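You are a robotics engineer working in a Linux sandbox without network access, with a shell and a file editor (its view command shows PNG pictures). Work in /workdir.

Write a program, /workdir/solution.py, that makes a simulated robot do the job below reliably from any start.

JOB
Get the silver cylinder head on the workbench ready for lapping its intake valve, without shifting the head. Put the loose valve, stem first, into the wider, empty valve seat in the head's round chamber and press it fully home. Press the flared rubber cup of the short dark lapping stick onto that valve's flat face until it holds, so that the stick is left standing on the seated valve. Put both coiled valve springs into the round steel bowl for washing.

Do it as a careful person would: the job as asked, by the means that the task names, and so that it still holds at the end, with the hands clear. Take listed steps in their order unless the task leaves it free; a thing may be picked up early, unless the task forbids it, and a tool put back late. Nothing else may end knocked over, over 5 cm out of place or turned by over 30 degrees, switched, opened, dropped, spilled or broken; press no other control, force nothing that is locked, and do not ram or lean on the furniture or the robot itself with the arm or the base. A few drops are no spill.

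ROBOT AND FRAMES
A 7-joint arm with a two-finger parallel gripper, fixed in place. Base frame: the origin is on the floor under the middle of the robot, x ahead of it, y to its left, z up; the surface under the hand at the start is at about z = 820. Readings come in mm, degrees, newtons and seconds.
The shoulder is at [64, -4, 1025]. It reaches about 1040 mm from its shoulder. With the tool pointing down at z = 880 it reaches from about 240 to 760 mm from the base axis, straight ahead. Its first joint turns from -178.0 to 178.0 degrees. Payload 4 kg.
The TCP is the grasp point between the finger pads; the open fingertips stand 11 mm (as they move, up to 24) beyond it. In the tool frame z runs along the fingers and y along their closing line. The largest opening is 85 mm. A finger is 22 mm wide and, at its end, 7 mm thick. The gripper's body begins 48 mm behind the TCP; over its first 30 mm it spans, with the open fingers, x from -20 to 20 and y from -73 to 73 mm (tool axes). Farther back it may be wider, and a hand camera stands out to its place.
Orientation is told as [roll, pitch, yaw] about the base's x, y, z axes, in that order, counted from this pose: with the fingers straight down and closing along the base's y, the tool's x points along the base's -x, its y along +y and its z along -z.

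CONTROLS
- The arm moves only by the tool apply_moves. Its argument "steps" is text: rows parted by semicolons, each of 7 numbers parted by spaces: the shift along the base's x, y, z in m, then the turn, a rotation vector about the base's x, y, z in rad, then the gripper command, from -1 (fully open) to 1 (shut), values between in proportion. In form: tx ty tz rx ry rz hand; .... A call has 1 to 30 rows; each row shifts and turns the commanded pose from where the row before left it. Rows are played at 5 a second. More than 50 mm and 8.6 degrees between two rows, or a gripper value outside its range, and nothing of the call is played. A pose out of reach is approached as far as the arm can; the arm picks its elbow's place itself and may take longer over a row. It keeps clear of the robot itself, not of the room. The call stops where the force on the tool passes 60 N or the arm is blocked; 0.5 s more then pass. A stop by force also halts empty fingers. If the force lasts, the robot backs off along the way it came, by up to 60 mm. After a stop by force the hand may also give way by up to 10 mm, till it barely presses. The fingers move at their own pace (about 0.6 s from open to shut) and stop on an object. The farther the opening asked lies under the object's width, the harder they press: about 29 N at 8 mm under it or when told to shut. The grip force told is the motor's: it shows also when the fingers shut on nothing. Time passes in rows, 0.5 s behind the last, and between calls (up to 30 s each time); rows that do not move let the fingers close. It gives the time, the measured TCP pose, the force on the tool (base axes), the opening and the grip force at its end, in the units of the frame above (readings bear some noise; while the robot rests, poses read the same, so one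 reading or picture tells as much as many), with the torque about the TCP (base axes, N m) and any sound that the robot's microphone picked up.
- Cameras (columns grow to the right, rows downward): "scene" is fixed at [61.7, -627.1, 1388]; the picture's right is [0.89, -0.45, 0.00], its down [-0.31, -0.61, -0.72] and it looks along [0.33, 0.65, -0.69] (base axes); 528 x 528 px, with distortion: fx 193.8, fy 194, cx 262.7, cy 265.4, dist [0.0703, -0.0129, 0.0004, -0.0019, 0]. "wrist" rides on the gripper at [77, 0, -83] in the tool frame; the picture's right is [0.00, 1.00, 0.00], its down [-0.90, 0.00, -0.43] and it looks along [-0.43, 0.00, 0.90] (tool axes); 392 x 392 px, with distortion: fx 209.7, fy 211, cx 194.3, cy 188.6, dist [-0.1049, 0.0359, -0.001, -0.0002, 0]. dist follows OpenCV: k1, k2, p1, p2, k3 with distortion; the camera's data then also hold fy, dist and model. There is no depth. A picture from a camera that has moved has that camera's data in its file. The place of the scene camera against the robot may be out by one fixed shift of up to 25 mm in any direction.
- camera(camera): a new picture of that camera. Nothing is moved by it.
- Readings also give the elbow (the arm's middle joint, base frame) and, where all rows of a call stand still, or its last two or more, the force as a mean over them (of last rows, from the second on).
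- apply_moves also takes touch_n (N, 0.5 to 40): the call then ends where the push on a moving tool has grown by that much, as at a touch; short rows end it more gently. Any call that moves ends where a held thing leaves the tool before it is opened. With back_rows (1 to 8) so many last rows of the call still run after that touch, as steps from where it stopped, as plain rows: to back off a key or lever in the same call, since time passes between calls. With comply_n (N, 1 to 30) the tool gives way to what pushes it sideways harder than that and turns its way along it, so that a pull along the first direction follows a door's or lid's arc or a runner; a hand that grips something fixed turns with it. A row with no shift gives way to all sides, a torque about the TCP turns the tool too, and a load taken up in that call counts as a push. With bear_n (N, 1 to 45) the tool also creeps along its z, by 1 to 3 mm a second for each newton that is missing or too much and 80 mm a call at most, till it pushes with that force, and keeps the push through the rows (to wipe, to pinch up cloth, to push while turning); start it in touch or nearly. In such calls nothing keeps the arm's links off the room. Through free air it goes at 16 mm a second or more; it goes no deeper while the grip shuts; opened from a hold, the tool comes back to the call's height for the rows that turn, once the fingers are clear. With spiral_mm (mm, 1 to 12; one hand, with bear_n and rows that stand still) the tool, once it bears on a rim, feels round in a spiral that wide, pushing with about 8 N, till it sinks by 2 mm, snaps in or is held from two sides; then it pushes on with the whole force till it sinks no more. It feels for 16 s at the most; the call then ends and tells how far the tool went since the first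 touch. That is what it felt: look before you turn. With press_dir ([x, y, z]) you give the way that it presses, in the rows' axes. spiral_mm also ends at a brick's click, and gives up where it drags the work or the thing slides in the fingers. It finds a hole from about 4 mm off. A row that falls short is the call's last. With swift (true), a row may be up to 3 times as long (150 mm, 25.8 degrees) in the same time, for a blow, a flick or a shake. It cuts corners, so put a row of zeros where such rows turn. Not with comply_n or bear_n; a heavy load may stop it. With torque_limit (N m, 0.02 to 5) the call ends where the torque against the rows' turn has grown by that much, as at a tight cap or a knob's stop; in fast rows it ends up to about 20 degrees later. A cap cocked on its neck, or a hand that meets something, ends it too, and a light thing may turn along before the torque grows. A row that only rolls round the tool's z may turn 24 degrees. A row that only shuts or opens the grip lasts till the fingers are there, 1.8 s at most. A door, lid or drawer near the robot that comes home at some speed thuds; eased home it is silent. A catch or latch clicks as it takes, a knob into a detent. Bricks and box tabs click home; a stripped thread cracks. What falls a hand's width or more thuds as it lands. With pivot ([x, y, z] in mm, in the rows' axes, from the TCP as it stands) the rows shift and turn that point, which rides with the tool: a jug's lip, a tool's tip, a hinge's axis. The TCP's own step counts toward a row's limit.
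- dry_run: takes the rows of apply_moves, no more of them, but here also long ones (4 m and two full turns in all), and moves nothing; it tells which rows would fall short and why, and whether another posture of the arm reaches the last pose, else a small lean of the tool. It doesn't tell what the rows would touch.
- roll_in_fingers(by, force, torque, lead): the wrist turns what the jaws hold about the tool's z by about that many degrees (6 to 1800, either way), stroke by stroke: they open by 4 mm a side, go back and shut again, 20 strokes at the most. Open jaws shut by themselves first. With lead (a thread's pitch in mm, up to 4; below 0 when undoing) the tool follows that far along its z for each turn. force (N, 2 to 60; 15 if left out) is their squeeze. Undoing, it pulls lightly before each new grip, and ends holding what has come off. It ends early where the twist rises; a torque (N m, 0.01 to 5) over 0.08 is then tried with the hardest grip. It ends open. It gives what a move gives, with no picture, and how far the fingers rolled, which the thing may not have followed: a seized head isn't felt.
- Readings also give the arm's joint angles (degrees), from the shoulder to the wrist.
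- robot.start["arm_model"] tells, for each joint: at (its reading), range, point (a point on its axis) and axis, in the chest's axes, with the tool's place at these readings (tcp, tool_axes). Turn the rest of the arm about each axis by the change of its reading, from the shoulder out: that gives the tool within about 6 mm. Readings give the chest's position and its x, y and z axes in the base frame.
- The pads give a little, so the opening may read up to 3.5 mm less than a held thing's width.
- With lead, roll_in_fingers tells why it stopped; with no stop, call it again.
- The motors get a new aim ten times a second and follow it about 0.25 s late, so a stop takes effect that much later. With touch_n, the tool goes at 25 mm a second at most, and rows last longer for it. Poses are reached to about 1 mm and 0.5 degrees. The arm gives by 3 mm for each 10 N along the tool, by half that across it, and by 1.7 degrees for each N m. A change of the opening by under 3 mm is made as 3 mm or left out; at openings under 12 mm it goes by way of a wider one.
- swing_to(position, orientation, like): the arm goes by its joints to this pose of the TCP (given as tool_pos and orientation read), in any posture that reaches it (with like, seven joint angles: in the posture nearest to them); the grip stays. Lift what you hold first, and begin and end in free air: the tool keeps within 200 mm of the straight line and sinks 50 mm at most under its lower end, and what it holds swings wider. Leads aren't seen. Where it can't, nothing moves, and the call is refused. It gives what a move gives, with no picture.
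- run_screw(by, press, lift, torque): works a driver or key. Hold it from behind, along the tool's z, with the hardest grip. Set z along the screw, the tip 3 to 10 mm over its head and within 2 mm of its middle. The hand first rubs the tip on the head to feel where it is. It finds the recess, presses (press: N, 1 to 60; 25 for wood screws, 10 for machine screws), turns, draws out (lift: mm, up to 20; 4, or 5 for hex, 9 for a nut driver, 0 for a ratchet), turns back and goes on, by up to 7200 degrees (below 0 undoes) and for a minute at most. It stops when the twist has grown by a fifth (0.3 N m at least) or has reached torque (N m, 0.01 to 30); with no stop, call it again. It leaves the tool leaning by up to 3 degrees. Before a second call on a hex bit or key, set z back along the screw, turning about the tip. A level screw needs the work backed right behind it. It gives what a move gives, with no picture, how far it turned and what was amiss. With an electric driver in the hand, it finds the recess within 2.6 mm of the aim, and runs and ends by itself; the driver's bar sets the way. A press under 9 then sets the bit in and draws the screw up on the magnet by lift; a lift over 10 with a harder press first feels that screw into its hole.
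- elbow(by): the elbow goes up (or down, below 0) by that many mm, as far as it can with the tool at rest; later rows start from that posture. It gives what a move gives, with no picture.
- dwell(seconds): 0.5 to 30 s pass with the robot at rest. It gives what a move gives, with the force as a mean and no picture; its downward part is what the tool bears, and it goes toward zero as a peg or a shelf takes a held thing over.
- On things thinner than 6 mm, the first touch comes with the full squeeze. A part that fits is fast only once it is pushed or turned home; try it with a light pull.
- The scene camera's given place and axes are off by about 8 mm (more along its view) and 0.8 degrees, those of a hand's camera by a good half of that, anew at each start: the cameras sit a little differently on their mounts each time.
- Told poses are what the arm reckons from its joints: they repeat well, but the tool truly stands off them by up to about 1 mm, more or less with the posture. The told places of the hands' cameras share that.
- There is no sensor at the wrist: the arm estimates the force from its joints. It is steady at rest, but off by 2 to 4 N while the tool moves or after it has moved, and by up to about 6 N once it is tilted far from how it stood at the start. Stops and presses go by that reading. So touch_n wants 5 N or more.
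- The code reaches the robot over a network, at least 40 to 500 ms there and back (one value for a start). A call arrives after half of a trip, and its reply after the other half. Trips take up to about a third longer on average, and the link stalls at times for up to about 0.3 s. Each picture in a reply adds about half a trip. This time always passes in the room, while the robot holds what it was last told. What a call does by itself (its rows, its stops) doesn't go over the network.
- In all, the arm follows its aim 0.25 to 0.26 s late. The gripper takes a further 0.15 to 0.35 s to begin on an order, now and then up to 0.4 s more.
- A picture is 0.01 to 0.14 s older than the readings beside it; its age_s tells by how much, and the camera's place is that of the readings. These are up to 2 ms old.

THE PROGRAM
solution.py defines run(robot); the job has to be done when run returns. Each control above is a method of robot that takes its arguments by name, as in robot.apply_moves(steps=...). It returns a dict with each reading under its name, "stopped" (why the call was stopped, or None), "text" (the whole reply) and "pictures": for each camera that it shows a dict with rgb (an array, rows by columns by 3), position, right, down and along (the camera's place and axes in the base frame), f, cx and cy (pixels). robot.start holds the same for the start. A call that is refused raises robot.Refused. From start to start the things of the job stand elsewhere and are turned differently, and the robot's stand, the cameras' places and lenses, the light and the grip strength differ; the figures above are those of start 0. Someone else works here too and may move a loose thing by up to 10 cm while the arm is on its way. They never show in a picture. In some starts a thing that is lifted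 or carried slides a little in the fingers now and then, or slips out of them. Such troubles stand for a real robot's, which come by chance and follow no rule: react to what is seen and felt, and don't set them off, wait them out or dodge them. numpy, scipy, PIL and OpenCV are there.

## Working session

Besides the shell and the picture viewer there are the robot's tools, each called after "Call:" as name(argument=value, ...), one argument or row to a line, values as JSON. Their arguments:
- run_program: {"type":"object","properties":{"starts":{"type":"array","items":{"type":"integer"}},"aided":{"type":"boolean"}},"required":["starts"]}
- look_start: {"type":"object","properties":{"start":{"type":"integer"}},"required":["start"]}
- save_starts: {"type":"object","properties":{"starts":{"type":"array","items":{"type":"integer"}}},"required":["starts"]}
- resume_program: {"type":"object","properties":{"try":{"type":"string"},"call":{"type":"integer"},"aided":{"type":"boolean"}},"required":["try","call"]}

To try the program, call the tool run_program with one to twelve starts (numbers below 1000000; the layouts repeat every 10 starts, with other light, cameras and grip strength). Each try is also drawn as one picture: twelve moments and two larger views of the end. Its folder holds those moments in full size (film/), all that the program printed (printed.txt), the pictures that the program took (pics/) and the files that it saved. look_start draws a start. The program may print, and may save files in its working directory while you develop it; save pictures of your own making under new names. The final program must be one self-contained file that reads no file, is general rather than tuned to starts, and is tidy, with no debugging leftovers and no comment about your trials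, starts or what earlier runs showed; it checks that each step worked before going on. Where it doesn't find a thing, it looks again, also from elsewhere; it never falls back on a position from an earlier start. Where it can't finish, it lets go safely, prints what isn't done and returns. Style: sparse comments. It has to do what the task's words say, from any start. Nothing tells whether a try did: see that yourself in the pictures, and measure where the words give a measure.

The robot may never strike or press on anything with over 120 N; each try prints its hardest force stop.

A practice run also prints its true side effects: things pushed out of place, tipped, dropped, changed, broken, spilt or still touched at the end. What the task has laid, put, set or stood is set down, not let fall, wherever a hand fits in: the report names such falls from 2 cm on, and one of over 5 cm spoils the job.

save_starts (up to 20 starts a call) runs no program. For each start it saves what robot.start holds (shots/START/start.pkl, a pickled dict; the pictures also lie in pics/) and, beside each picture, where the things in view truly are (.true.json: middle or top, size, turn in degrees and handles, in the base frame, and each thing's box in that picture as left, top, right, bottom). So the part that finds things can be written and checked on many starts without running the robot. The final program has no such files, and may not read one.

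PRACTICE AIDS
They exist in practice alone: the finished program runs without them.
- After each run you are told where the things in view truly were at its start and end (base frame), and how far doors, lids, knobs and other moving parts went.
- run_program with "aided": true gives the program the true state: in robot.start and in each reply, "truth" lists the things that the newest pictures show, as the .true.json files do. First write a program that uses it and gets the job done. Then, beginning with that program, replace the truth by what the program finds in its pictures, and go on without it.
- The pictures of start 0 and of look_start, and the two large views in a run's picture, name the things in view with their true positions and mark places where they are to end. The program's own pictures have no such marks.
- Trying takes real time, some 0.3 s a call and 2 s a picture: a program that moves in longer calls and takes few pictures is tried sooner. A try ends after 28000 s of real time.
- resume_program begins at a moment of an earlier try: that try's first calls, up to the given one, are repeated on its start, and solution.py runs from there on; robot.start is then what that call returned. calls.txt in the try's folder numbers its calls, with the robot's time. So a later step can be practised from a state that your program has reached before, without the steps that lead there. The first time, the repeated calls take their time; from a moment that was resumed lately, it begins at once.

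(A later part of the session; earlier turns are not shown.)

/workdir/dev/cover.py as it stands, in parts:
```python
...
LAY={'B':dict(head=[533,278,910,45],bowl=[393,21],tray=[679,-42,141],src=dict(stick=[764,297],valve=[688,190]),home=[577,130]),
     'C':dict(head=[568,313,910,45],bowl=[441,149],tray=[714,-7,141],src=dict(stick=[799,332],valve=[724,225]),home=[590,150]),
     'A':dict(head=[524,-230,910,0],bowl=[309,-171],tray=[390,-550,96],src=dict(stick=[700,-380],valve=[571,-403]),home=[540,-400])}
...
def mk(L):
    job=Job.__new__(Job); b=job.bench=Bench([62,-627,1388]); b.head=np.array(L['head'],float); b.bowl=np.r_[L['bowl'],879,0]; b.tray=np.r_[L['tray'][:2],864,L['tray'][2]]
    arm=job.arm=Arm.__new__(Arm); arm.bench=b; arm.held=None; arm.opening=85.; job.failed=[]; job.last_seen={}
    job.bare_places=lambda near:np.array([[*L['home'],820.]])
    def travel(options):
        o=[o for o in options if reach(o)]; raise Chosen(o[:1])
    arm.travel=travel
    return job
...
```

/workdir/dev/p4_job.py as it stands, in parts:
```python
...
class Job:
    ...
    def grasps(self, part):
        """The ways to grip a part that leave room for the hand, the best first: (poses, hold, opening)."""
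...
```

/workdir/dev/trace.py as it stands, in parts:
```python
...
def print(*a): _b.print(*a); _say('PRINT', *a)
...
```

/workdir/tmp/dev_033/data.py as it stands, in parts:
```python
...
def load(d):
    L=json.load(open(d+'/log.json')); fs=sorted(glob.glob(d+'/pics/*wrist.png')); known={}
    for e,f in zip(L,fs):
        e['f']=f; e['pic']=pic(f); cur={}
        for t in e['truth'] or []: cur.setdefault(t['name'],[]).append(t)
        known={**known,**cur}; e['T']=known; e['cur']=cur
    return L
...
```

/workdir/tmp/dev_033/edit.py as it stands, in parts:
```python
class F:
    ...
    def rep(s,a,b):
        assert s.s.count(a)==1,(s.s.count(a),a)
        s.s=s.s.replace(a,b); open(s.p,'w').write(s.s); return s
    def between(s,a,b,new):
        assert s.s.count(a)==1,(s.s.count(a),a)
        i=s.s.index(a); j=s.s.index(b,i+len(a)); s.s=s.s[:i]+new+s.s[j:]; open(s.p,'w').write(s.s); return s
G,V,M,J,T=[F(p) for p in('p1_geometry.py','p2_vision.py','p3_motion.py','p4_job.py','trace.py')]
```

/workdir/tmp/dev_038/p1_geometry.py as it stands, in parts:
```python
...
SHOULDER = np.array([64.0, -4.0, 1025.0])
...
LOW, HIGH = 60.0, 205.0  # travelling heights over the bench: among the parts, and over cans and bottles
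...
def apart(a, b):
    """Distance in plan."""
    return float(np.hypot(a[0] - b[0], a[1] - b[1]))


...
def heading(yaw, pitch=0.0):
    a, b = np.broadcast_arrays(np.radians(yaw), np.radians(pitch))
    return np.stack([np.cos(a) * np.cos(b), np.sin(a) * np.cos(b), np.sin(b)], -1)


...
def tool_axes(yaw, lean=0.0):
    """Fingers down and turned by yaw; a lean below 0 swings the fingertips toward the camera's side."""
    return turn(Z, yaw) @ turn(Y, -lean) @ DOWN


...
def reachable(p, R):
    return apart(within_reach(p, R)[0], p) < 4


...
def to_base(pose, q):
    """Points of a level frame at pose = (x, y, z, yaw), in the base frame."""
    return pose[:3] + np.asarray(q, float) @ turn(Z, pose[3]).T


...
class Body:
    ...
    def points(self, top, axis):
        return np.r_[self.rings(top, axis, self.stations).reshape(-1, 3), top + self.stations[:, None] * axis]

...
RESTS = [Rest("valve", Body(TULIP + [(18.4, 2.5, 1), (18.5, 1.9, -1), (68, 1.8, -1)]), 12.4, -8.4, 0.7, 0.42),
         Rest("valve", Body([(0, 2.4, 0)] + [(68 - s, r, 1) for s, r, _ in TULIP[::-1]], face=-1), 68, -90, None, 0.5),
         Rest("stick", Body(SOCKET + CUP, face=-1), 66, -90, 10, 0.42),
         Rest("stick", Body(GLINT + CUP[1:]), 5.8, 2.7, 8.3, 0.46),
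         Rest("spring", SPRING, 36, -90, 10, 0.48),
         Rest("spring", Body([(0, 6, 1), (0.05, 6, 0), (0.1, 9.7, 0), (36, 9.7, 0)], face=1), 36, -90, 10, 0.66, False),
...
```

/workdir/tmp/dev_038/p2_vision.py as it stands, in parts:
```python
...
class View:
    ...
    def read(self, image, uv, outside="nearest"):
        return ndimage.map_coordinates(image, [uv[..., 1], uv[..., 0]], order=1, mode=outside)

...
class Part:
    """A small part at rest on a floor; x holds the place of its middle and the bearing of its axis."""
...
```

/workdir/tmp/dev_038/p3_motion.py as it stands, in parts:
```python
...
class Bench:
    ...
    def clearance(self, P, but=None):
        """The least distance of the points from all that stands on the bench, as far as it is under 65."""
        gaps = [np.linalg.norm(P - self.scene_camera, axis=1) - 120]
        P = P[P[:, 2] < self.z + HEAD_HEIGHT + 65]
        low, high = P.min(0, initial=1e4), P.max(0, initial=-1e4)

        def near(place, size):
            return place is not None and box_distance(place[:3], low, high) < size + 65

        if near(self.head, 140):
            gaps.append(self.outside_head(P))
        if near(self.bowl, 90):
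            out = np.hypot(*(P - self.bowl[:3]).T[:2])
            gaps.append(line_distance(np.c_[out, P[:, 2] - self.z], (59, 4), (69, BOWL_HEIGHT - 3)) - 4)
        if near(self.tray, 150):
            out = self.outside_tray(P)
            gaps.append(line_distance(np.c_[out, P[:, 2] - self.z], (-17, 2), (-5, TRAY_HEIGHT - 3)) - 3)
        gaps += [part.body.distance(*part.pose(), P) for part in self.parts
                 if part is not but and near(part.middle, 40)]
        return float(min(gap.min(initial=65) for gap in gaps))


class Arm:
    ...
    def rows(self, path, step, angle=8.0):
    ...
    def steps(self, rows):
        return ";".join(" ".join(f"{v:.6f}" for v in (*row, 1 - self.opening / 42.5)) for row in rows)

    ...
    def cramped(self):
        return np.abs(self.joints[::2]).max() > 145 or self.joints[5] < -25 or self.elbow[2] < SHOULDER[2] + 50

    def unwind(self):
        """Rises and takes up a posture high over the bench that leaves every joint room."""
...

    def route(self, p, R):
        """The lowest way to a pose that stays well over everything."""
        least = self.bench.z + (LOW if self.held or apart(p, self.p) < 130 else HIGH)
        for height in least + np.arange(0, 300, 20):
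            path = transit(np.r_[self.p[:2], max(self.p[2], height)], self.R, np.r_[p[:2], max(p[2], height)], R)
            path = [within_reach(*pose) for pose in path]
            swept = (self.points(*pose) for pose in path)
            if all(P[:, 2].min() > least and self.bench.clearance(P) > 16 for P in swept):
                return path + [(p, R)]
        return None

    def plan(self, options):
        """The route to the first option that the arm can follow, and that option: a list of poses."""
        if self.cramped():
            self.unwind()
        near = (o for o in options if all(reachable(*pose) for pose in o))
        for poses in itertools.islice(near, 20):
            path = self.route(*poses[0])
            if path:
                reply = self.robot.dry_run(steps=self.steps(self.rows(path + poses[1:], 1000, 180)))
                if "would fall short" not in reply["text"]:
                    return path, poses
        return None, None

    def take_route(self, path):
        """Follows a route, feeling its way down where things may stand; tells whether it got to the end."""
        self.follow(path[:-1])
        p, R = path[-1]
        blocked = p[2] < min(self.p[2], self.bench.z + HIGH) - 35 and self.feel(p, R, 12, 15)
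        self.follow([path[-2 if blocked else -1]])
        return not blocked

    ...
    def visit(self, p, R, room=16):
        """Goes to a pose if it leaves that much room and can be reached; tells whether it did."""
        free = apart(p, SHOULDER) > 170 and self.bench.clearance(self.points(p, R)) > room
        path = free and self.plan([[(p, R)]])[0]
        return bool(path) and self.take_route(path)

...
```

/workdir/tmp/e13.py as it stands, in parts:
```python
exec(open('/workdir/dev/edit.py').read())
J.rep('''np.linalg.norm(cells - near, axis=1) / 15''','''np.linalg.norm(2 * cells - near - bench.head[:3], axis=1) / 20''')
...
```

```bash
cd /workdir; sed -n 400,660p dev/p4_job.py; cat dev/case1.py; cat dev/cover2.py; cat dev/edit.py
```

```text
                self.nudge(parts[0])
            elif not taken:
                self.failed.append(self.last_seen[kind])
            elif self.arm.held.serves:
                return
            else:
                self.put_aside()
        raise Stuck(f"the {kind} could not be gripped")

    def resting(self, yaw, middle, floor):
        """The pose in which the held part rests on a floor as it did before."""
        held = self.arm.held
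        R = turn(Z, yaw) @ turn(Y, held.grip_pivot - held.x[3]) @ held.grip_tilt
        top, axis = held.pose()
        p = np.r_[middle[:2], 0] - R @ (top + axis * held.body.length / 2)
        p[2] = floor - (held.points() @ R[2]).min()
        return p, R

    def set_down(self, p, R, opening):
        """Lowers the held part till it touches, lets go and rises."""
        arm = self.arm
        if not arm.feel(p + 8 * Z, R, 7, 5):
            arm.feel(p - 3 * Z, R, 5, 1.2)
        arm.grip(opening)
        arm.shift(70 * Z)

    def put_aside(self):
        """Sets the held part down on bare bench, pointing away from the robot where it can."""
        arm, held, rated = self.arm, self.arm.held, []
        places = self.bare_places(held.part.middle)
        for (rank, place), spin in itertools.product(enumerate(places), range(-150, 151, 30)):
            p, R = self.resting(easy_yaw(place) + spin, place, self.bench.z)
            top, axis = held.pose()
            room, askew = self.bench.clearance(arm.points(p, R)), wrap(bearing(R @ axis) - bearing(place - SHOULDER))
            regrip = arm.points(p + R @ top + 15 * Z, tool_axes(bearing(R @ axis) + 180, -27), 40)
            cost = abs(spin) / 8 + rank - min(room, 30)
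            if not held.part.standing:
                cost += abs(askew) / 4 - min(self.bench.clearance(regrip), 30)
            if room > 5:
                rated.append((cost, [(p + 40 * Z, R), (p, R)]))
        pose = arm.travel(cheapest(rated))[1]
        self.last_seen[held.part.kind] = pose[0]
        self.set_down(*pose, arm.gap + 15)

    def line_up(self, spot):
        """Turns the held part upright and measures it against the head's bare top.

        Returns the tool pose that puts its lower end on a spot of the head.
        """
        arm, held, head = self.arm, self.arm.held, self.bench.head
        for _ in range(3):
            steep, present = held.x[3] > 20, wrap(yaw_of(arm.R) - easy_yaw(arm.p))
            spins = (-120, 120, -150, 150, -170, 170, -100, 100) if steep else (present, 0, 40, -40)
            options = []
            for spin in spins:
                R = held.upright(easy_yaw(head[:3]) + spin)
                ray = R @ (held.end - arm.camera.mount()[0])
                ahead = unit(ray * [1, 1, 0])
                start = to_base(head, BARE_PATCH) + ray * 25 / min(ray[2], -40) - R @ held.end
                end = to_base(head, spot) - R @ held.end - (22 if held.part.kind == "valve" else 0) * Z
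                body = hand_points(round(arm.gap))
                if self.bench.clearance(end + body[body[:, 2] < -30] @ R.T) > 6:
                    options.append([(start - 14 * ahead, R), (start, R), (start + 14 * ahead, R), (end, R)])
            poses, views = arm.travel(options), []
            for pose in poses[:3]:
                arm.follow([pose])
                views.append(arm.view())
            before = held.x.copy()
            if not held.measure(views):
                raise Stuck(f"the {held.part.kind} does not sit in the fingers as it should")
            if np.abs(held.x - before)[3:].max() < 4:
                break
        R = held.upright(yaw_of(arm.R))
        return to_base(self.refit_head(views), spot) - R @ held.end, R

    # the valve

    def seat_is_filled(self):
        """Compares the intake seat with the face of the exhaust valve beside it."""
        bench = self.bench
        views = self.arm.look(bench.head[:3], SEAT_STANDS, 1)
        if not views:
            raise Stuck("the head cannot be looked at")
        bench.head = self.refit_head(views)
        disc = np.vstack([r * heading(np.arange(0, 360, 20)) for r in (2, 4, 6, 8)])
        intake, exhaust = (views[0].shade(to_base(bench.head, seat + disc)) for seat in (SEAT, EXHAUST))
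        return np.percentile(intake, 25) > 0.7 * np.median(exhaust)

    def find_guide(self, p, R, misses):
        """Pecks at the likeliest spots around p till the stem goes into the valve guide."""
        arm = self.arm
        spots = np.array(list(itertools.product(np.arange(-4, 4.1, 0.2), repeat=2))) @ [X, Y]
        spread = (spots @ R[:, 1] / 0.6) ** 2 + (spots @ np.cross(R[:, 1], Z) / 1.0) ** 2
        catches = np.linalg.norm(spots[:, None] - spots, axis=2) < 0.7
        arm.settle(np.r_[p[:2], arm.p[2]], R, 1.0)
        arm.settle(p + 36 * Z, R)
        if not arm.sink(32):
            return False
        for _ in range(9):
            missed = sum(np.linalg.norm(spots - miss, axis=1) < 0.7 for miss in misses)
            belief = (1 + spread / 4) ** -3 * 0.15 ** missed
            arm.settle(p + spots[np.argmax(catches @ belief)] + 3.5 * Z, R, 0.3)
            misses.append((arm.p - p) * [1, 1, 0])
            if arm.sink(10):
                return True
            arm.shift(2 * Z)
        return False

    def insert_valve(self):
        arm, misses = self.arm, []
        for _ in range(3):
            p, R = self.line_up(GUIDE)
            if self.find_guide(p, R, misses):
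                fingers = arm.p + finger_parts(arm.gap)[0] @ arm.R.T
                arm.sink(fingers[:, 2].min() - self.bench.head[2] - 1.5)
                arm.grip(34)
                arm.shift(-40 * arm.R[:, 2])
                return
            arm.follow([(np.r_[arm.p[:2], p[2] + 55], arm.R)], 10)
        raise Stuck("the stem does not find the valve guide")

    def press_valve(self):
        """Presses on the valve's face with the shut fingers; tells whether it lies at the seat's height."""
        arm, head = self.arm, self.bench.head
        p = to_base(head, SEAT + 2 * Y) + fingertip(0) * Z
        yaws = sorted((head[3], head[3] + 180), key=lambda yaw: abs(wrap(yaw - easy_yaw(p))))
        arm.opening = 0.0
        R = arm.travel([(p + 50 * Z, tool_axes(yaw)), (p, tool_axes(yaw))] for yaw in yaws)[0][1]
        arm.settle(p + 40 * Z, R)
        if not arm.feel(p + 6 * Z, R, 7, 4):
            arm.feel(p - 4 * Z, R, 7, 1.2)
        arm.press(22)
        height = arm.p[2] - p[2]
        arm.shift(60 * Z)
        return abs(height) < 2.5

    def seat_valve(self):
        if not self.seat_is_filled():
            self.fetch("valve")
            self.insert_valve()
        if not (self.seat_is_filled() and self.press_valve()):
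            return False
        self.fitted.append(to_base(self.bench.head, SEAT + 13 * heading(np.arange(0, 360, 30))))
        return True

    # the stick

    def stick_stands(self):
        """Whether, seen from two sides, a line up from the valve is dark all along against the bright head."""
        head, seat = self.bench.head, to_base(self.bench.head, SEAT)
        stick = Part(next(r for r in RESTS if r.kind == "stick" and r.pitch == -90), [*seat[:2], 0], seat[2])
        self.bench.note("stick", [stick], seat, 30)
        lines = seat + corners(range(-4, 5), range(-4, 5), range(3, 52)).reshape(81, -1, 3)
        top = to_base(head, corners(range(-40, 45, 5), range(-40, 45, 5), (0,)))
        views = self.arm.look(stick.middle, SIDE_STANDS, 2)
        shades = [view.shade(lines) / np.percentile(view.shade(top), 75) for view in views]
        if shades and np.percentile(np.hstack(shades), 85, axis=1).min() < 0.5:
            self.fitted.append(stick.points())
            return True
        self.bench.parts.remove(stick)
        return False

    def stand_stick(self):
        arm = self.arm
        self.fetch("stick")
        p, R = self.line_up(SEAT)
        arm.settle(np.r_[p[:2], arm.p[2]], R, 1.0)
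        for offset, force in ((0, 12), (4, 12), (-4, 12), (0, 20)):
            spot = p + offset * np.cross(R[:, 1], Z)
            arm.settle(spot + 14 * Z, R)
            arm.feel(spot - 6 * Z, R, 8, 2)
            sounds = arm.text
            arm.press(force)
            if "snap" in sounds + arm.text:
                break
        else:
            raise Stuck("the cup does not take hold")
        arm.grip(40)
        arm.shift(60 * Z)
        self.last_seen["stick"] = p
        return self.stick_stands()

    # the springs

    def lower_into_bowl(self):
        arm, bench, opening = self.arm, self.bench, self.arm.gap + 11
        for _ in range(4):
            rated, before = [], bench.bowl
            for out, angle, spin in itertools.product((21, 10, 33), range(0, 360, 30), range(-90, 91, 30)):
                place = before[:3] + out * heading(angle)
                p, R = self.resting(easy_yaw(place) + spin, place, bench.z + 4)
                room = min(bench.clearance(arm.points(p, R, opening)), bench.clearance(arm.points(p, R)))
                rated.append((abs(out - 21) / 4 + abs(spin) / 30 - min(room, 4 * room, 16), [(p + 78 * Z, R), (p, R)]))
            p, R = arm.travel(cheapest(rated))[1]
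            seen = self.rough_bowls(self.clear_views([arm.view()]), 0.15, before)[:1]
            if not any(apart(pose, before) < 8 for pose in seen):
                self.look_into_bowl()
                if apart(bench.bowl, before) > 8:
                    continue
                arm.travel([[(p + 78 * Z, R)]])
            self.set_down(p, R, opening)
            return
        raise Stuck("the bowl is not where it was seen")

    def wash_springs(self):
        for _ in range(2):
            if len(self.look_into_bowl()) >= 2:
                return True
            self.fetch("spring")
            self.lower_into_bowl()
        return len(self.look_into_bowl()) >= 2

    # the whole

    def attempt(self, step, tries):
        """Repeats a step till it has worked, with empty fingers after each try; a slip costs a quarter of a try."""
        self.setbacks = slips = 0
        while self.setbacks + slips / 4 < tries:
            for action in (step, self.recover):
                try:
                    if action():
                        return True
                except Exception as trouble:
                    print(f"{action.__name__}: {trouble}")
                    if isinstance(trouble, Dropped):
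                        self.last_seen[trouble.kind] = self.arm.p
                        self.setbacks, slips = self.setbacks - 1, slips + 1
            self.setbacks += 1
        return False

    def recover(self):
        """Empties the hand, onto bare bench or else straight down, and takes it clear."""
        arm = self.arm
        if arm.held:
            with contextlib.suppress(Stuck):
                self.put_aside()
        if arm.held:
            self.last_seen[arm.held.part.kind] = arm.p
            self.set_down(arm.p - (arm.points(arm.p, arm.R)[:, 2].min() - self.bench.z) * Z, arm.R, arm.gap + 15)
        arm.unwind()


def distinct(parts, same):
    """The parts by falling score, without those that repeat a better one."""
    kept = []
    for part in sorted(parts, key=lambda p: -p.score):
        if not any(same(part, other) for other in kept):
            kept.append(part)
    return kept


def run(robot):
    job = Job(robot)
    head = job.attempt(job.find_head, 2)
    valve = head and job.attempt(job.seat_valve, 4)
    stick = valve and job.attempt(job.stand_stick, 4)
    springs = head and job.attempt(job.wash_springs, 5)
    undone = [what for what, done in (("seating the valve", valve), ("standing the stick on the valve", stick),
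                                      ("putting both springs into the bowl", springs)) if not done]
    print("Not done: " + ", ".join(undone) if undone else "All done.")
exec(open('/workdir/dev/off3.py').read())
job=Job.__new__(Job); b=job.bench=Bench([69,-633,1388]); b.head=np.array([523.4,-180.2,910,0]); b.bowl=np.array([335,-229,879,0.]); b.tray=np.array([400,-510,864,96.]); job.blocked=[]
a=job.arm=Arm.__new__(Arm); a.bench=b; a.held=None; a.opening=0; a.p=np.array([520,-200,1110.]); a.R=tool_axes(150,-18)
for yaw in (-87,-90,-93):
    part=Part(RESTS[3],[628,-204,yaw],820); b.parts=[part]
    print(yaw,'grasps',len(job.grasps(part)),[ (int(w),round(min(b.clearance(part.points()+k*heading(w),part) for k in (0,15,30,45,60)),1),len(list(job.strokes(part,heading(w))))) for w in range(0,360,30)])
# where a part near the tray, the bowl or the head can be gripped or nudged
import sys
src=open('/workdir/dev/cover.py').read(); exec(src[:src.index('def sample')])
def sample(a):
    name,case,seed=a; L=LAY[name]; job=mk(L); job.blocked=[]; b=job.bench; rng=np.random.default_rng(seed*7+len(case))
    kind,where,how=case.split(); rest=next(r for r in RESTS if r.kind==kind and (r.pitch==-90)==(how=='S') and r.grip)
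    while True:
        if where in('in','wall','out'): c=to_base(b.tray,[rng.uniform(-150,150),rng.uniform(-110,110),0])
        elif where=='bowl': c=b.bowl[:3]+rng.uniform(-110,110,3)
        else: c=b.head[:3]+rng.uniform(-130,130,3); 
        if where=='head' and (c-b.head[:3])[:2]@unit(np.array(L['src'].get(kind,L['bowl']))-b.head[:2])<0: continue
        part=Part(rest,[*c[:2],rng.uniform(-180,180)],b.floor_at(c)); g=b.clearance(part.points()); inside=part.floor>820
        if g>-0.5 and inside==(where in('in','wall')) and (where=='in' or g<(3 if where=='wall' else 15)): break
    b.parts=[part]
    g=[o for o in job.grasps(part) if reach(o[0])]
    if g: return a,part.x,'g',g[0]
    try: job.nudge(part)
    except Chosen as c: return a,part.x,'n' if c.args[0] else '-',c.args[0]
if __name__=='__main__':
    n=int(sys.argv[1]); cases=sys.argv[2].split(','); cv2.setNumThreads(1)
    with Pool(2) as P: res=P.map(sample,[(l,k,s) for k in cases for l in 'BA' for s in range(n)],2)
    pickle.dump(res,open('/workdir/tmp/cover2.pkl','wb'))
    for k in cases: print(k,{c:sum(x[2]==c for x in res if x[0][1]==k) for c in 'gn-'})
class F:
    def __init__(s,p): s.p='/workdir/dev/'+p; s.s=open(s.p).read()
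    def rep(s,a,b):
        assert s.s.count(a)==1,(s.s.count(a),a)
        s.s=s.s.replace(a,b); open(s.p,'w').write(s.s); return s
    def between(s,a,b,new):
        assert s.s.count(a)==1,(s.s.count(a),a)
        i=s.s.index(a); j=s.s.index(b,i+len(a)); s.s=s.s[:i]+new+s.s[j:]; open(s.p,'w').write(s.s); return s
G,V,M,J,T=[F(p) for p in('p1_geometry.py','p2_vision.py','p3_motion.py','p4_job.py','trace.py')]
```

```bash
cd /workdir; ls runs | tail -5; ls runs/040* | head -30; cat dev/story.py; cat dev/trace.py; cat dev/off3.py | head -30; sed -n 1,40p dev/cover.py
```

```text
040_start77129
040_start77131
040_start77134
041_start77124
041_start77128
runs/040_start77120:
calls.txt
film
film.png
pics
printed.txt
solution.py

runs/040_start77121:
calls.txt
film
film.png
pics
printed.txt
solution.py

runs/040_start77122:
calls.txt
film
film.png
pics
printed.txt
solution.py

runs/040_start77123:
calls.txt
film
film.png
pics
printed.txt
import sys,re,glob
# story.py batch start [max lines]: the trouble in a traced run, in short
for s in sys.argv[2].split(','):
  for d in glob.glob('/workdir/runs/%s_start%s'%(sys.argv[1],s)):
    print('==',s); on=False; n=0; seen=set()
    for l in open(d+'/trace.txt'):
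        if 'FORCED' in l or 'PRINT' in l: on=True
        if not on or not re.search(r'!!|PRINT|put_aside|  nudge|  grasp <|set_down|HOLD|FORCED|on_head -> \[<|way_out <[^>]*> -> \[ *-?[1-9]|grasp -> False|= inspect -> \[\]',l): continue
        if 'heard: snap' in l or 'slipped out' in l: continue
        l=re.sub(r'\s+',' ',l.strip()); l=re.sub(r'(\d+)\.\d\d?(?=[ ,\]])(?![^\[]*err)',r'\1',l) if 'grasp <' not in l else l
        l=l.replace('= inspect -> []','-').replace('stops so far','')[:130]
        if l.endswith(' -'): print('-',end=' '); continue
        print(l); n+=1
        if n>=int(sys.argv[3]): break


# ======== development trace (not part of the final program)
import json as _json, time as _time, pickle as _pickle
np.set_printoptions(precision=2, suppress=True, linewidth=220)
_S = dict(depth=0, truth={}, pics=[], t=0, stack=[], job=None, cpu=_time.process_time())
_NAMES = {'valve': 'intake valve', 'stick': 'lapping stick', 'spring': 'valve spring', 'retainer': 'spring retainer'}
def _f(v):
    if isinstance(v, Part):
        s = '%s/%s %s %.2f' % (v.kind, 'S' if v.standing else 'L%d' % v.rest.pitch, np.r_[v.middle, wrap(v.x[2])].round(1), v.score)
        ts = _S['truth'].get(_NAMES[v.kind])
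        if ts: s += ' err%s' % min((v.middle - t['centre'] for t in ts), key=np.linalg.norm).round(1)
        return '<' + s + '>'
    if isinstance(v, View): return 'V%d' % getattr(v, 'n', -1)
    if isinstance(v, np.ndarray) and v.shape == (3, 3):
        return 'R(%.0f,%.1f)' % (wrap(yaw_of(v)), -np.degrees(np.arctan2(v[2, 0], -v[2, 2])))
    if isinstance(v, (list, tuple)): return '[' + ', '.join(_f(a) for a in v[:3 if v and isinstance(v[0], Part) else 6]) + ']'
    if isinstance(v, (float, np.floating)): return '%.2f' % v
    return str(v)
import builtins as _b
def _say(*a):
    with open('trace.txt', 'a') as f: f.write('%6.1f ' % _S['t'] + ' ' * _S['depth'] + ' '.join(_f(x) for x in a) + '\n')
def print(*a): _b.print(*a); _say('PRINT', *a)
def _wrapm(cls, name, pre=True, post=None):
    f = getattr(cls, name)
    @functools.wraps(f)
    def g(self, *a, **k):
        if pre: _say(name, *a)
        _S['depth'] += 1; _S['stack'].append(name)
        try: r = f(self, *a, **k)
        finally: _S['depth'] -= 1; _S['stack'].pop()
        if r is not None or post: _say(' =', name, *([] if pre else a), '->', r, *(post(self, *a) if post else ()))
        return r
    setattr(cls, name, g)
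_take = Arm.take
def _take2(self, r):
    _S['t'] = r['t']; _S['reply'] = r
    if _S['job']: _S['elbow'] = min(_S.get('elbow', 9999), r['elbow'][2]); _S['roll'] = max(_S.get('roll', 0), *np.abs(r['joint angles'][::2]))
    if _S['job'] and ('heard' in r['text'] or 'reach' in r['text'] or (r['stopped'] and 'as much as was asked' not in r['stopped'])):
        _say('!!', r['tool_pos'], r['ft_force'], r['finger_gap'], [l[:110] for l in r['text'].split('\n') if not l.startswith(('t:', 'tool_pos', 'orient', 'ft_', 'finger', 'gripper_f', 'joint', 'elbow', 'chest', 'truth'))])
    _take(self, r)
Arm.take = _take2
def _view(self):
    r = self.robot.camera(camera='wrist'); pic = r['pictures']['wrist']; cur = {}
    for t in r.get('truth') or []: cur.setdefault(t['name'], []).append(t)
    _S['truth'].update(cur)
    v = View(pic, self.p, self.R, self.gap, self.camera); v.n = len(_S['pics']) + 1
    _S['pics'].append(dict(n=v.n, tag='/'.join(_S['stack']), p=self.p.tolist(), R=self.R.tolist(), gap=self.gap, t=_S['t'], q=_S['reply']['joint angles'], truth=r.get('truth'), fix=self.camera.fix.tolist(),
        held=None if not self.held else [self.held.part.kind] + self.held.x.tolist(), head=None if self.bench.head is None else self.bench.head.tolist(),
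        place=self.camera.place.tolist(), axes=self.camera.axes.tolist(), res=(np.array(pic['position']) - self.p - self.R @ self.camera.place).tolist()))
    _json.dump(_S['pics'], open('log.json', 'w'))
    if v.n > _S.get('limit', 130): raise _Enough
    return v
Arm.view = _view
def _held_err(self, *a):
    job = _S['job']; ts = _S['truth'].get(_NAMES[self.part.kind]); top, axis = self.pose(); v = a[0][-1]
    mid = v.p + v.R @ (top + axis * self.body.length / 2)
    return [self.x] + ([] if not ts else ['err', mid - ts[0]['centre'], 'tilt', ts[0]['tilt'], np.degrees(np.arccos(-(v.R @ axis)[2]))])
for _n in ('find_head', 'seat_valve', 'stand_stick', 'wash_springs', 'fetch', 'nudge', 'inspect', 'on_head', 'grasp', 'put_aside', 'line_up', 'find_guide', 'press_valve', 'lower_into_bowl', 'look_into_bowl'):
    _wrapm(Job, _n)
_uw = Arm.unwind
def _uw2(self):
    _say('unwind', self.joints, self.elbow, self.p); _uw(self); _say(' unwound', self.joints)
Arm.unwind = _uw2
for _n in ('candidates', 'rough_bowls', 'bowl_in', 'seat_is_filled', 'stick_stands', 'refit_head', 'sweep'):
    _wrapm(Job, _n, False)
_wrapm(Job, 'calibrate', False, lambda s, *a: [s.bench.head, s.arm.camera.fix])
_wrapm(Job, 'find_tray', False, lambda s, *a: [s.bench.tray])
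_wrapm(Job, 'set_down', True)
_wrapm(Held, 'measure', False, _held_err)
_wrapm(Part, 'fit', False) if False else None
_wrapm(Arm, 'sink', False, lambda s, *a: [s.p, _S['reply']['ft_force']])
_wrapm(Arm, 'feel', False, lambda s, *a: [s.p, _S['reply']['ft_force']])
_wrapm(Arm, 'press', False, lambda s, *a: [s.p, _S['reply']['ft_force']])
_wrapm(Arm, 'grip', False, lambda s, *a: [s.gap, s.p, s.R])
_hi = Held.__init__
def _hi2(self, part, hold, p, R):
    _hi(self, part, hold, p, R); _say('HOLD s', hold.s, hold.serves, 'roll', np.degrees(np.arcsin(hold.R[2, 1])))
Held.__init__ = _hi2
_wrapm(Job, 'way_out', False)
_tr = Arm.take_route
def _tr2(self, path):
    ok = _tr(self, path)
    if not ok: _say('!! BLOCKED', path[-1][0], path[-1][1])
    return ok
Arm.take_route = _tr2
_wrapm(Part, 'newness', False, lambda s, *a: [s])
_fit = Part.fit
def _fit2(self, views, *a):
    r = _fit(self, views, *a)
    if _S['stack'][-1] in ('grasp', 'stick_stands'): _say('fit', views, self)
    return r
Part.fit = _fit2
_init = Job.__init__
def _init2(self, robot):
    _init(self, robot); _S['job'] = self
Job.__init__ = _init2
_run = run
class _Enough(BaseException): pass
def run(robot):
    try: _run(robot)
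    except _Enough: print('GAVE UP (picture limit)')
    print('cpu', round(_time.process_time() - _S['cpu']), 'pics', len(_S['pics']), 'elbow', _S['elbow'], 'roll', _S['roll'])
exec(open('/workdir/dev/off2.py').read())
exec(open('/workdir/dev/p3_motion.py').read()+open('/workdir/dev/p4_job.py').read())
import glob
def views_of(run):
    """Views of a traced run, by their numbers."""
    run=run if '/' in run else '/workdir/runs/'+run
    L=json.load(open(run+'/log.json')); fs=sorted(glob.glob(run+'/pics/*wrist.png'),key=lambda f:int(f.split('/')[-1].split('_')[0]))
    fs=fs[len(fs)-len(L):] if len(fs)>len(L) else fs
    cam=mkcam(L[-1]['fix']); cam.place=np.array(L[-1]['place']); cam.axes=np.array(L[-1]['axes']); out={}; known={}
    for e,f in zip(L,fs):
        w=pic(f); v=View(w,np.array(e['p']),np.array(e['R']),e['gap'],cam); v.raw=w['rgb']; v.tag=e['tag']; v.e=e; v.n=e['n']; v.f_=f; cur={}
        for t in e['truth'] or []: cur.setdefault(t['name'],[]).append(t)
        known={**known,**cur}; e['T']=known; e['cur']=cur; out[e['n']]=v
    return out
# where a part lying near the head can be gripped or nudged (reach by the simple model)
import sys,types,pickle
exec(''.join(open('/workdir/dev/'+f).read() for f in('p1_geometry.py','p2_vision.py','p3_motion.py','p4_job.py')))
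from multiprocessing import Pool
LAY={'B':dict(head=[533,278,910,45],bowl=[393,21],tray=[679,-42,141],src=dict(stick=[764,297],valve=[688,190]),home=[577,130]),
     'C':dict(head=[568,313,910,45],bowl=[441,149],tray=[714,-7,141],src=dict(stick=[799,332],valve=[724,225]),home=[590,150]),
     'A':dict(head=[524,-230,910,0],bowl=[309,-171],tray=[390,-550,96],src=dict(stick=[700,-380],valve=[571,-403]),home=[540,-400])}
class Chosen(Exception): pass
def reach(o): return all(apart(within_reach(p,R)[0],p)<2 for p,R in o)
def mk(L):
    job=Job.__new__(Job); b=job.bench=Bench([62,-627,1388]); b.head=np.array(L['head'],float); b.bowl=np.r_[L['bowl'],879,0]; b.tray=np.r_[L['tray'][:2],864,L['tray'][2]]
    arm=job.arm=Arm.__new__(Arm); arm.bench=b; arm.held=None; arm.opening=85.; job.failed=[]; job.last_seen={}
    job.bare_places=lambda near:np.array([[*L['home'],820.]])
    def travel(options):
        o=[o for o in options if reach(o)]; raise Chosen(o[:1])
    arm.travel=travel
    return job
def sample(a):
    name,kind,seed=a; L=LAY[name]; job=mk(L); b=job.bench; rng=np.random.default_rng(seed)
    rest=next(r for r in RESTS if r.kind==kind and r.pitch>-90)
    while True:
        t=rng.uniform(0,1); c=(1-t)*np.array(L['src'][kind])+t*b.head[:2]+rng.normal(0,45,2)
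        part=Part(rest,[*c,rng.uniform(-180,180)],820)
        if b.clearance(part.points())>0: break
    b.parts=[part]
    g=[o for o in job.grasps(part) if reach(o[0])]
    if g: return a,part.x,'g',g[0]
    try: job.nudge(part)
    except Chosen as c: return a,part.x,'n' if c.args[0] else '-',c.args[0]
if __name__=='__main__':
    n=int(sys.argv[1]); cv2.setNumThreads(1)
    with Pool(2) as P: res=P.map(sample,[(l,k,s) for l in 'BCA' for k in('stick','valve') for s in range(n)],4)
    pickle.dump(res,open('/workdir/tmp/cover.pkl','wb'))
    ims=[]
    for k in('stick','valve'):
      row=[]
      for l in 'BCA':
        r=[x for x in res if x[0][:2]==(l,k)]; print(l,k,{c:sum(x[2]==c for x in r) for c in 'gn-'})
        h=np.array(LAY[l]['head'],float); im=np.full((440,440,3),255,np.uint8); f=lambda P:np.int32(np.c_[120+(P[:,0]-h[0]),220-(P[:,1]-h[1])])
        for S in HEAD_SOLIDS: cv2.fillConvexPoly(im,cv2.convexHull(f(to_base(h,S))),(170,170,170))
```

```bash
cd /workdir; grep -n "PRINT" runs/041_start77124/trace.txt | head -20; n=$(grep -n "PRINT" runs/041_start77124/trace.txt | head -1 | cut -d: -f1); sed -n "$((n-22)),$((n+25))p" runs/041_start77124/trace.txt | cut -c1-200
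```

```text
109: 392.2 PRINT wash_springs: no clear way there
127: 446.1 PRINT wash_springs: no clear way there
145: 496.8 PRINT wash_springs: no clear way there
167: 553.8 PRINT wash_springs: no clear way there
191: 618.3 PRINT wash_springs: no clear way there
194: 631.7 PRINT Not done: putting both springs into the bowl
195: 631.7 PRINT cpu 148 pics 53 elbow 1102.90 roll 163.30
 334.2     = way_out <spring/S [ 390.6 -570.2  839.7    0. ] 0.23 err[ 0.6 -0.2 -0.3]> -> [0. 0. 0.]
 336.4    = grasp -> True
 336.4  lower_into_bowl
 343.1    = rough_bowls [V32] 0.15 [ 317.96 -164.82  878.66    0.  ] -> [[ 317.96 -164.82  878.66    0.  ], [375.96 -80.82 878.66   0.  ]]
 343.1   set_down [ 331.86 -156.88  860.2 ] R(-149,-27.4) 31.80
 346.8     = feel [ 331.86 -156.88  868.2 ] R(-149,-27.4) 7 5 -> False [ 332.1 -156.3  868.4] [-1.50, 1.20, 1.30]
 349.6     = feel [ 331.86 -156.88  857.2 ] R(-149,-27.4) 5 1.20 -> True [ 331.7 -157.5  859.7] [-0.90, 0.70, 0.30]
 351.4     = grip 31.80 -> None 32.40 [ 331.8 -157.5  859.7] R(-149,-27.3)
 353.2  look_into_bowl
 362.6    = bowl_in V34 [ 317.96 -164.82  878.66    0.  ] -> [ 318.06 -164.81  878.66    0.  ]
 362.6    = candidates spring [V33, V34] [ 318.06 -164.81  878.66    0.  ] -> [<spring/S [ 334.2 -154.6  841.7    0. ] 0.24 err[-2.8 -0.6 -0.3]>, <spring/S [ 459.4 -328.7  837.7    0. ] -0.12 err[ 122
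 362.6   = look_into_bowl -> [<spring/S [ 334.2 -154.6  841.7    0. ] 0.24 err[-2.8 -0.6 -0.3]>]
 362.6  fetch spring
 362.6   inspect spring [ 390.01 -570.35  839.66]
 374.9     = find_tray [V35, V36] [ 390.01 -570.35  839.66] -> None [ 399.71 -510.08  863.66   95.99]
 374.9     = candidates spring [V35, V36] [ 390.01 -570.35  839.66] -> [<spring/S [ 377.4 -535.   839.7    0. ] 0.45 err[-0.6 -0.  -0.3]>, <spring/S [ 305.3 -436.7  837.7    0. ] -0.08 err[-72.7  98.3
 374.9    = inspect -> [<spring/S [ 377.4 -535.   839.7    0. ] 0.45 err[-0.6 -0.  -0.3]>]
 374.9   grasp <spring/S [ 377.4 -535.   839.7    0. ] 0.45 err[-0.6 -0.  -0.3]>
 374.9   unwind [ 79.9 -75.5  65.3  20.3  59.7 112.2  80.7] [-2.10, -401.00, 1135.10] [ 251.3 -612.4 1040.2]
 392.2    unwound [-56.3   8.8 -19.2  88.6   4.1  65.1  -3.5]
 392.2   grasp <spring/S [ 377.4 -535.   839.7    0. ] 0.45 err[-0.6 -0.  -0.3]>
 392.2   nudge <spring/S [ 377.4 -535.   839.7    0. ] 0.45 err[-0.6 -0.  -0.3]>
 392.2 PRINT wash_springs: no clear way there
 392.2 unwind [-56.3   8.8 -19.2  88.6   4.1  65.1  -3.5] [90.00, -55.10, 1441.10] [ 416.6 -299.7 1109.2]
 404.2  unwound [-56.3   8.7 -19.2  88.6   4.1  65.1  -3.5]
 404.2 wash_springs
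 404.2  look_into_bowl
 416.7    = bowl_in V38 [ 318.06 -164.81  878.66    0.  ] -> [ 317.47 -165.27  878.66    0.  ]
 416.7    = candidates spring [V37, V38] [ 317.47 -165.27  878.66    0.  ] -> [<spring/S [ 335.3 -152.9  841.7    0. ] 0.26 err[-1.7  1.1 -0.3]>, <spring/L0 [ 367.4 -124.6  830.   130. ] -0.06 err[ 30
 416.7   = look_into_bowl -> [<spring/S [ 335.3 -152.9  841.7    0. ] 0.26 err[-1.7  1.1 -0.3]>]
 416.7  fetch spring
 416.7   inspect spring [ 390.01 -570.35  839.66]
 432.9     = find_tray [V39, V40] [ 390.01 -570.35  839.66] -> None [ 399.9  -510.38  863.66   95.63]
 432.9     = candidates spring [V39, V40] [ 390.01 -570.35  839.66] -> [<spring/S [ 378.  -534.6  839.7    0. ] 0.48 err[-0.   0.4 -0.3]>, <spring/S [ 390.9 -449.6  839.7    0. ] -0.03 err[12.9 85.4 -
 432.9    = inspect -> [<spring/S [ 378.  -534.6  839.7    0. ] 0.48 err[-0.   0.4 -0.3]>]
 432.9   grasp <spring/S [ 378.  -534.6  839.7    0. ] 0.48 err[-0.   0.4 -0.3]>
 432.9   unwind [-31.1  11.6  71.6 129.8 -86.9  55.  121.2] [132.10, -55.00, 1436.10] [ 242.4 -434.8 1044.7]
 446.1    unwound [-57.    8.8 -19.6  88.6   3.6  65.   -2.8]
 446.1   grasp <spring/S [ 378.  -534.6  839.7    0. ] 0.48 err[-0.   0.4 -0.3]>
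 446.1   nudge <spring/S [ 378.  -534.6  839.7    0. ] 0.48 err[-0.   0.4 -0.3]>
 446.1 PRINT wash_springs: no clear way there
 446.1 unwind [-57.    8.8 -19.6  88.6   3.6  65.   -2.8] [88.80, -54.90, 1441.10] [ 416.2 -299.6 1109.8]
 458.2  unwound [-57.    8.8 -19.6  88.6   3.6  65.   -2.8]
 458.2 wash_springs
 458.2  look_into_bowl
 469.6    = bowl_in V42 [ 317.47 -165.27  878.66    0.  ] -> [ 316.41 -164.28  878.66   -0.  ]
 469.6    = candidates spring [V41, V42] [ 316.41 -164.28  878.66   -0.  ] -> [<spring/S [ 336.5 -154.1  841.7    0. ] 0.31 err[-0.5 -0.1 -0.3]>, <spring/S [ 162.3 -329.5  837.7    0. ] -0.14 err[-174
 469.6   = look_into_bowl -> [<spring/S [ 336.5 -154.1  841.7    0. ] 0.31 err[-0.5 -0.1 -0.3]>]
```

```bash
cd /workdir; cat > dev/camcase.py <<'EOF'
# is there a route to a spring in the tray with the scene camera overhead?
import sys
src=open('/workdir/dev/cover.py').read(); exec(src[:src.index('def sample')])
class Rob:
    def dry_run(s,steps): return {'text':''}
def sample(seed):
    rng=np.random.default_rng(seed); job=mk(LAY['A']); job.blocked=[]; b=job.bench; arm=job.arm; del arm.travel
    b.scene_camera=np.r_[b.tray[:2]+rng.uniform(-160,160,2),rng.uniform(1340,1420)]
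    c=to_base(b.tray,[rng.uniform(-70,70),rng.uniform(-35,35),0])
    part=Part(RESTS[4],[*c[:2],0],822); b.parts=[part]
    arm.robot=Rob(); arm.cramped=lambda:False; arm.opening=40.5
    arm.p=np.r_[SHOULDER[:2],1110]+460*heading(-40); arm.R=tool_axes(140,-18)
    if b.clearance(arm.points(arm.p,arm.R))<16: return 'x'
    path,poses=arm.plan(o[0] for o in job.grasps(part))
    return '-' if path is None else 'h' if min(q[0][2] for q in path[:-1])>1020 else 'l'
if __name__=='__main__':
    with Pool(2) as P: res=P.map(sample,range(int(sys.argv[1])))
    print({c:res.count(c) for c in set(res)})
EOF
time python3 dev/camcase.py 60
python3 - <<'EOF'
exec(open('/workdir/dev/edit.py').read())
M.rep("axis=1) - 120]","axis=1) - 60]")
EOF
time python3 dev/camcase.py 60
python3 - <<'EOF'
import pickle,glob,numpy as np,json
P=[]
for f in glob.glob('/workdir/shots/*/start.pkl'):
    s=pickle.load(open(f,'rb')); P.append(s['pictures']['scene']['position'])
P=np.array(P); print(len(P),P.min(0),P.max(0)); print(P[np.argsort(-P[:,0])][:12].round())
EOF
```

```text
{'x': 8, 'h': 32, '-': 20}
{'h': 50, '-': 10}
20 [  57.5 -636.1 1381.9] [ 411.6 -472.5 1549.7]
[[ 412. -472. 1393.]
 [ 411. -622. 1394.]
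 [ 408. -474. 1390.]
 [ 406. -633. 1542.]
 [ 402. -623. 1550.]
 [ 401. -624. 1548.]
 [ 399. -626. 1546.]
 [ 399. -624. 1548.]
 [  76. -636. 1392.]
 [  72. -632. 1391.]
 [  69. -499. 1542.]
 [  66. -483. 1546.]]
real	1m16.893s
user	2m15.563s
sys	0m0.245s

real	1m12.581s
user	2m12.217s
sys	0m0.223s
```

```bash
cd /workdir; python3 - <<'EOF'
exec(open('/workdir/dev/edit.py').read())
M.between("    def route(self, p, R):","        for height in least",'''    def route(self, p, R, floor):
        """The lowest way to a pose that stays well over everything."""
        least = self.bench.z + (LOW if self.held or apart(p, self.p) < 130 else floor)
''')
M.between("    def plan(self, options):","    def take_route",'''    def plan(self, options, floors=(HIGH, (HIGH + LOW) / 2, LOW)):
        """The route to the first option that the arm can follow, and that option: a list of poses.

        The lower floors are a last resort, to pass under the scene camera.
        """
        if self.cramped():
            self.unwind()
        near = list(itertools.islice((o for o in options if all(reachable(*pose) for pose in o)), 20))
        routes = ((self.route(*poses[0], floor), poses) for floor in floors for poses in near)
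        for path, poses in itertools.islice((route for route in routes if route[0]), len(near)):
            reply = self.robot.dry_run(steps=self.steps(self.rows(path + poses[1:], 1000, 180)))
            if "would fall short" not in reply["text"]:
                return path, poses
        return None, None

''')
M.rep("self.plan([[(p, R)]])[0]","self.plan([[(p, R)]], [HIGH])[0]")
EOF
time python3 dev/camcase.py 60
```

```text
{'h': 50, 'l': 7, '-': 3}
real	1m15.380s
user	2m26.288s
sys	0m0.175s
```

```bash
cd /workdir; sed -i 's/b.scene_camera=np.r_\[b.tray\[:2\]+rng.uniform(-160,160,2),rng.uniform(1340,1420)\]/b.scene_camera=np.array([405,[-480,-625][seed%2],1388])+rng.uniform(-15,15,3)/' dev/camcase.py; time python3 dev/camcase.py 80
```

```text
{'-': 1, 'h': 58, 'l': 21}
real	2m4.833s
user	3m57.911s
sys	0m0.180s
```

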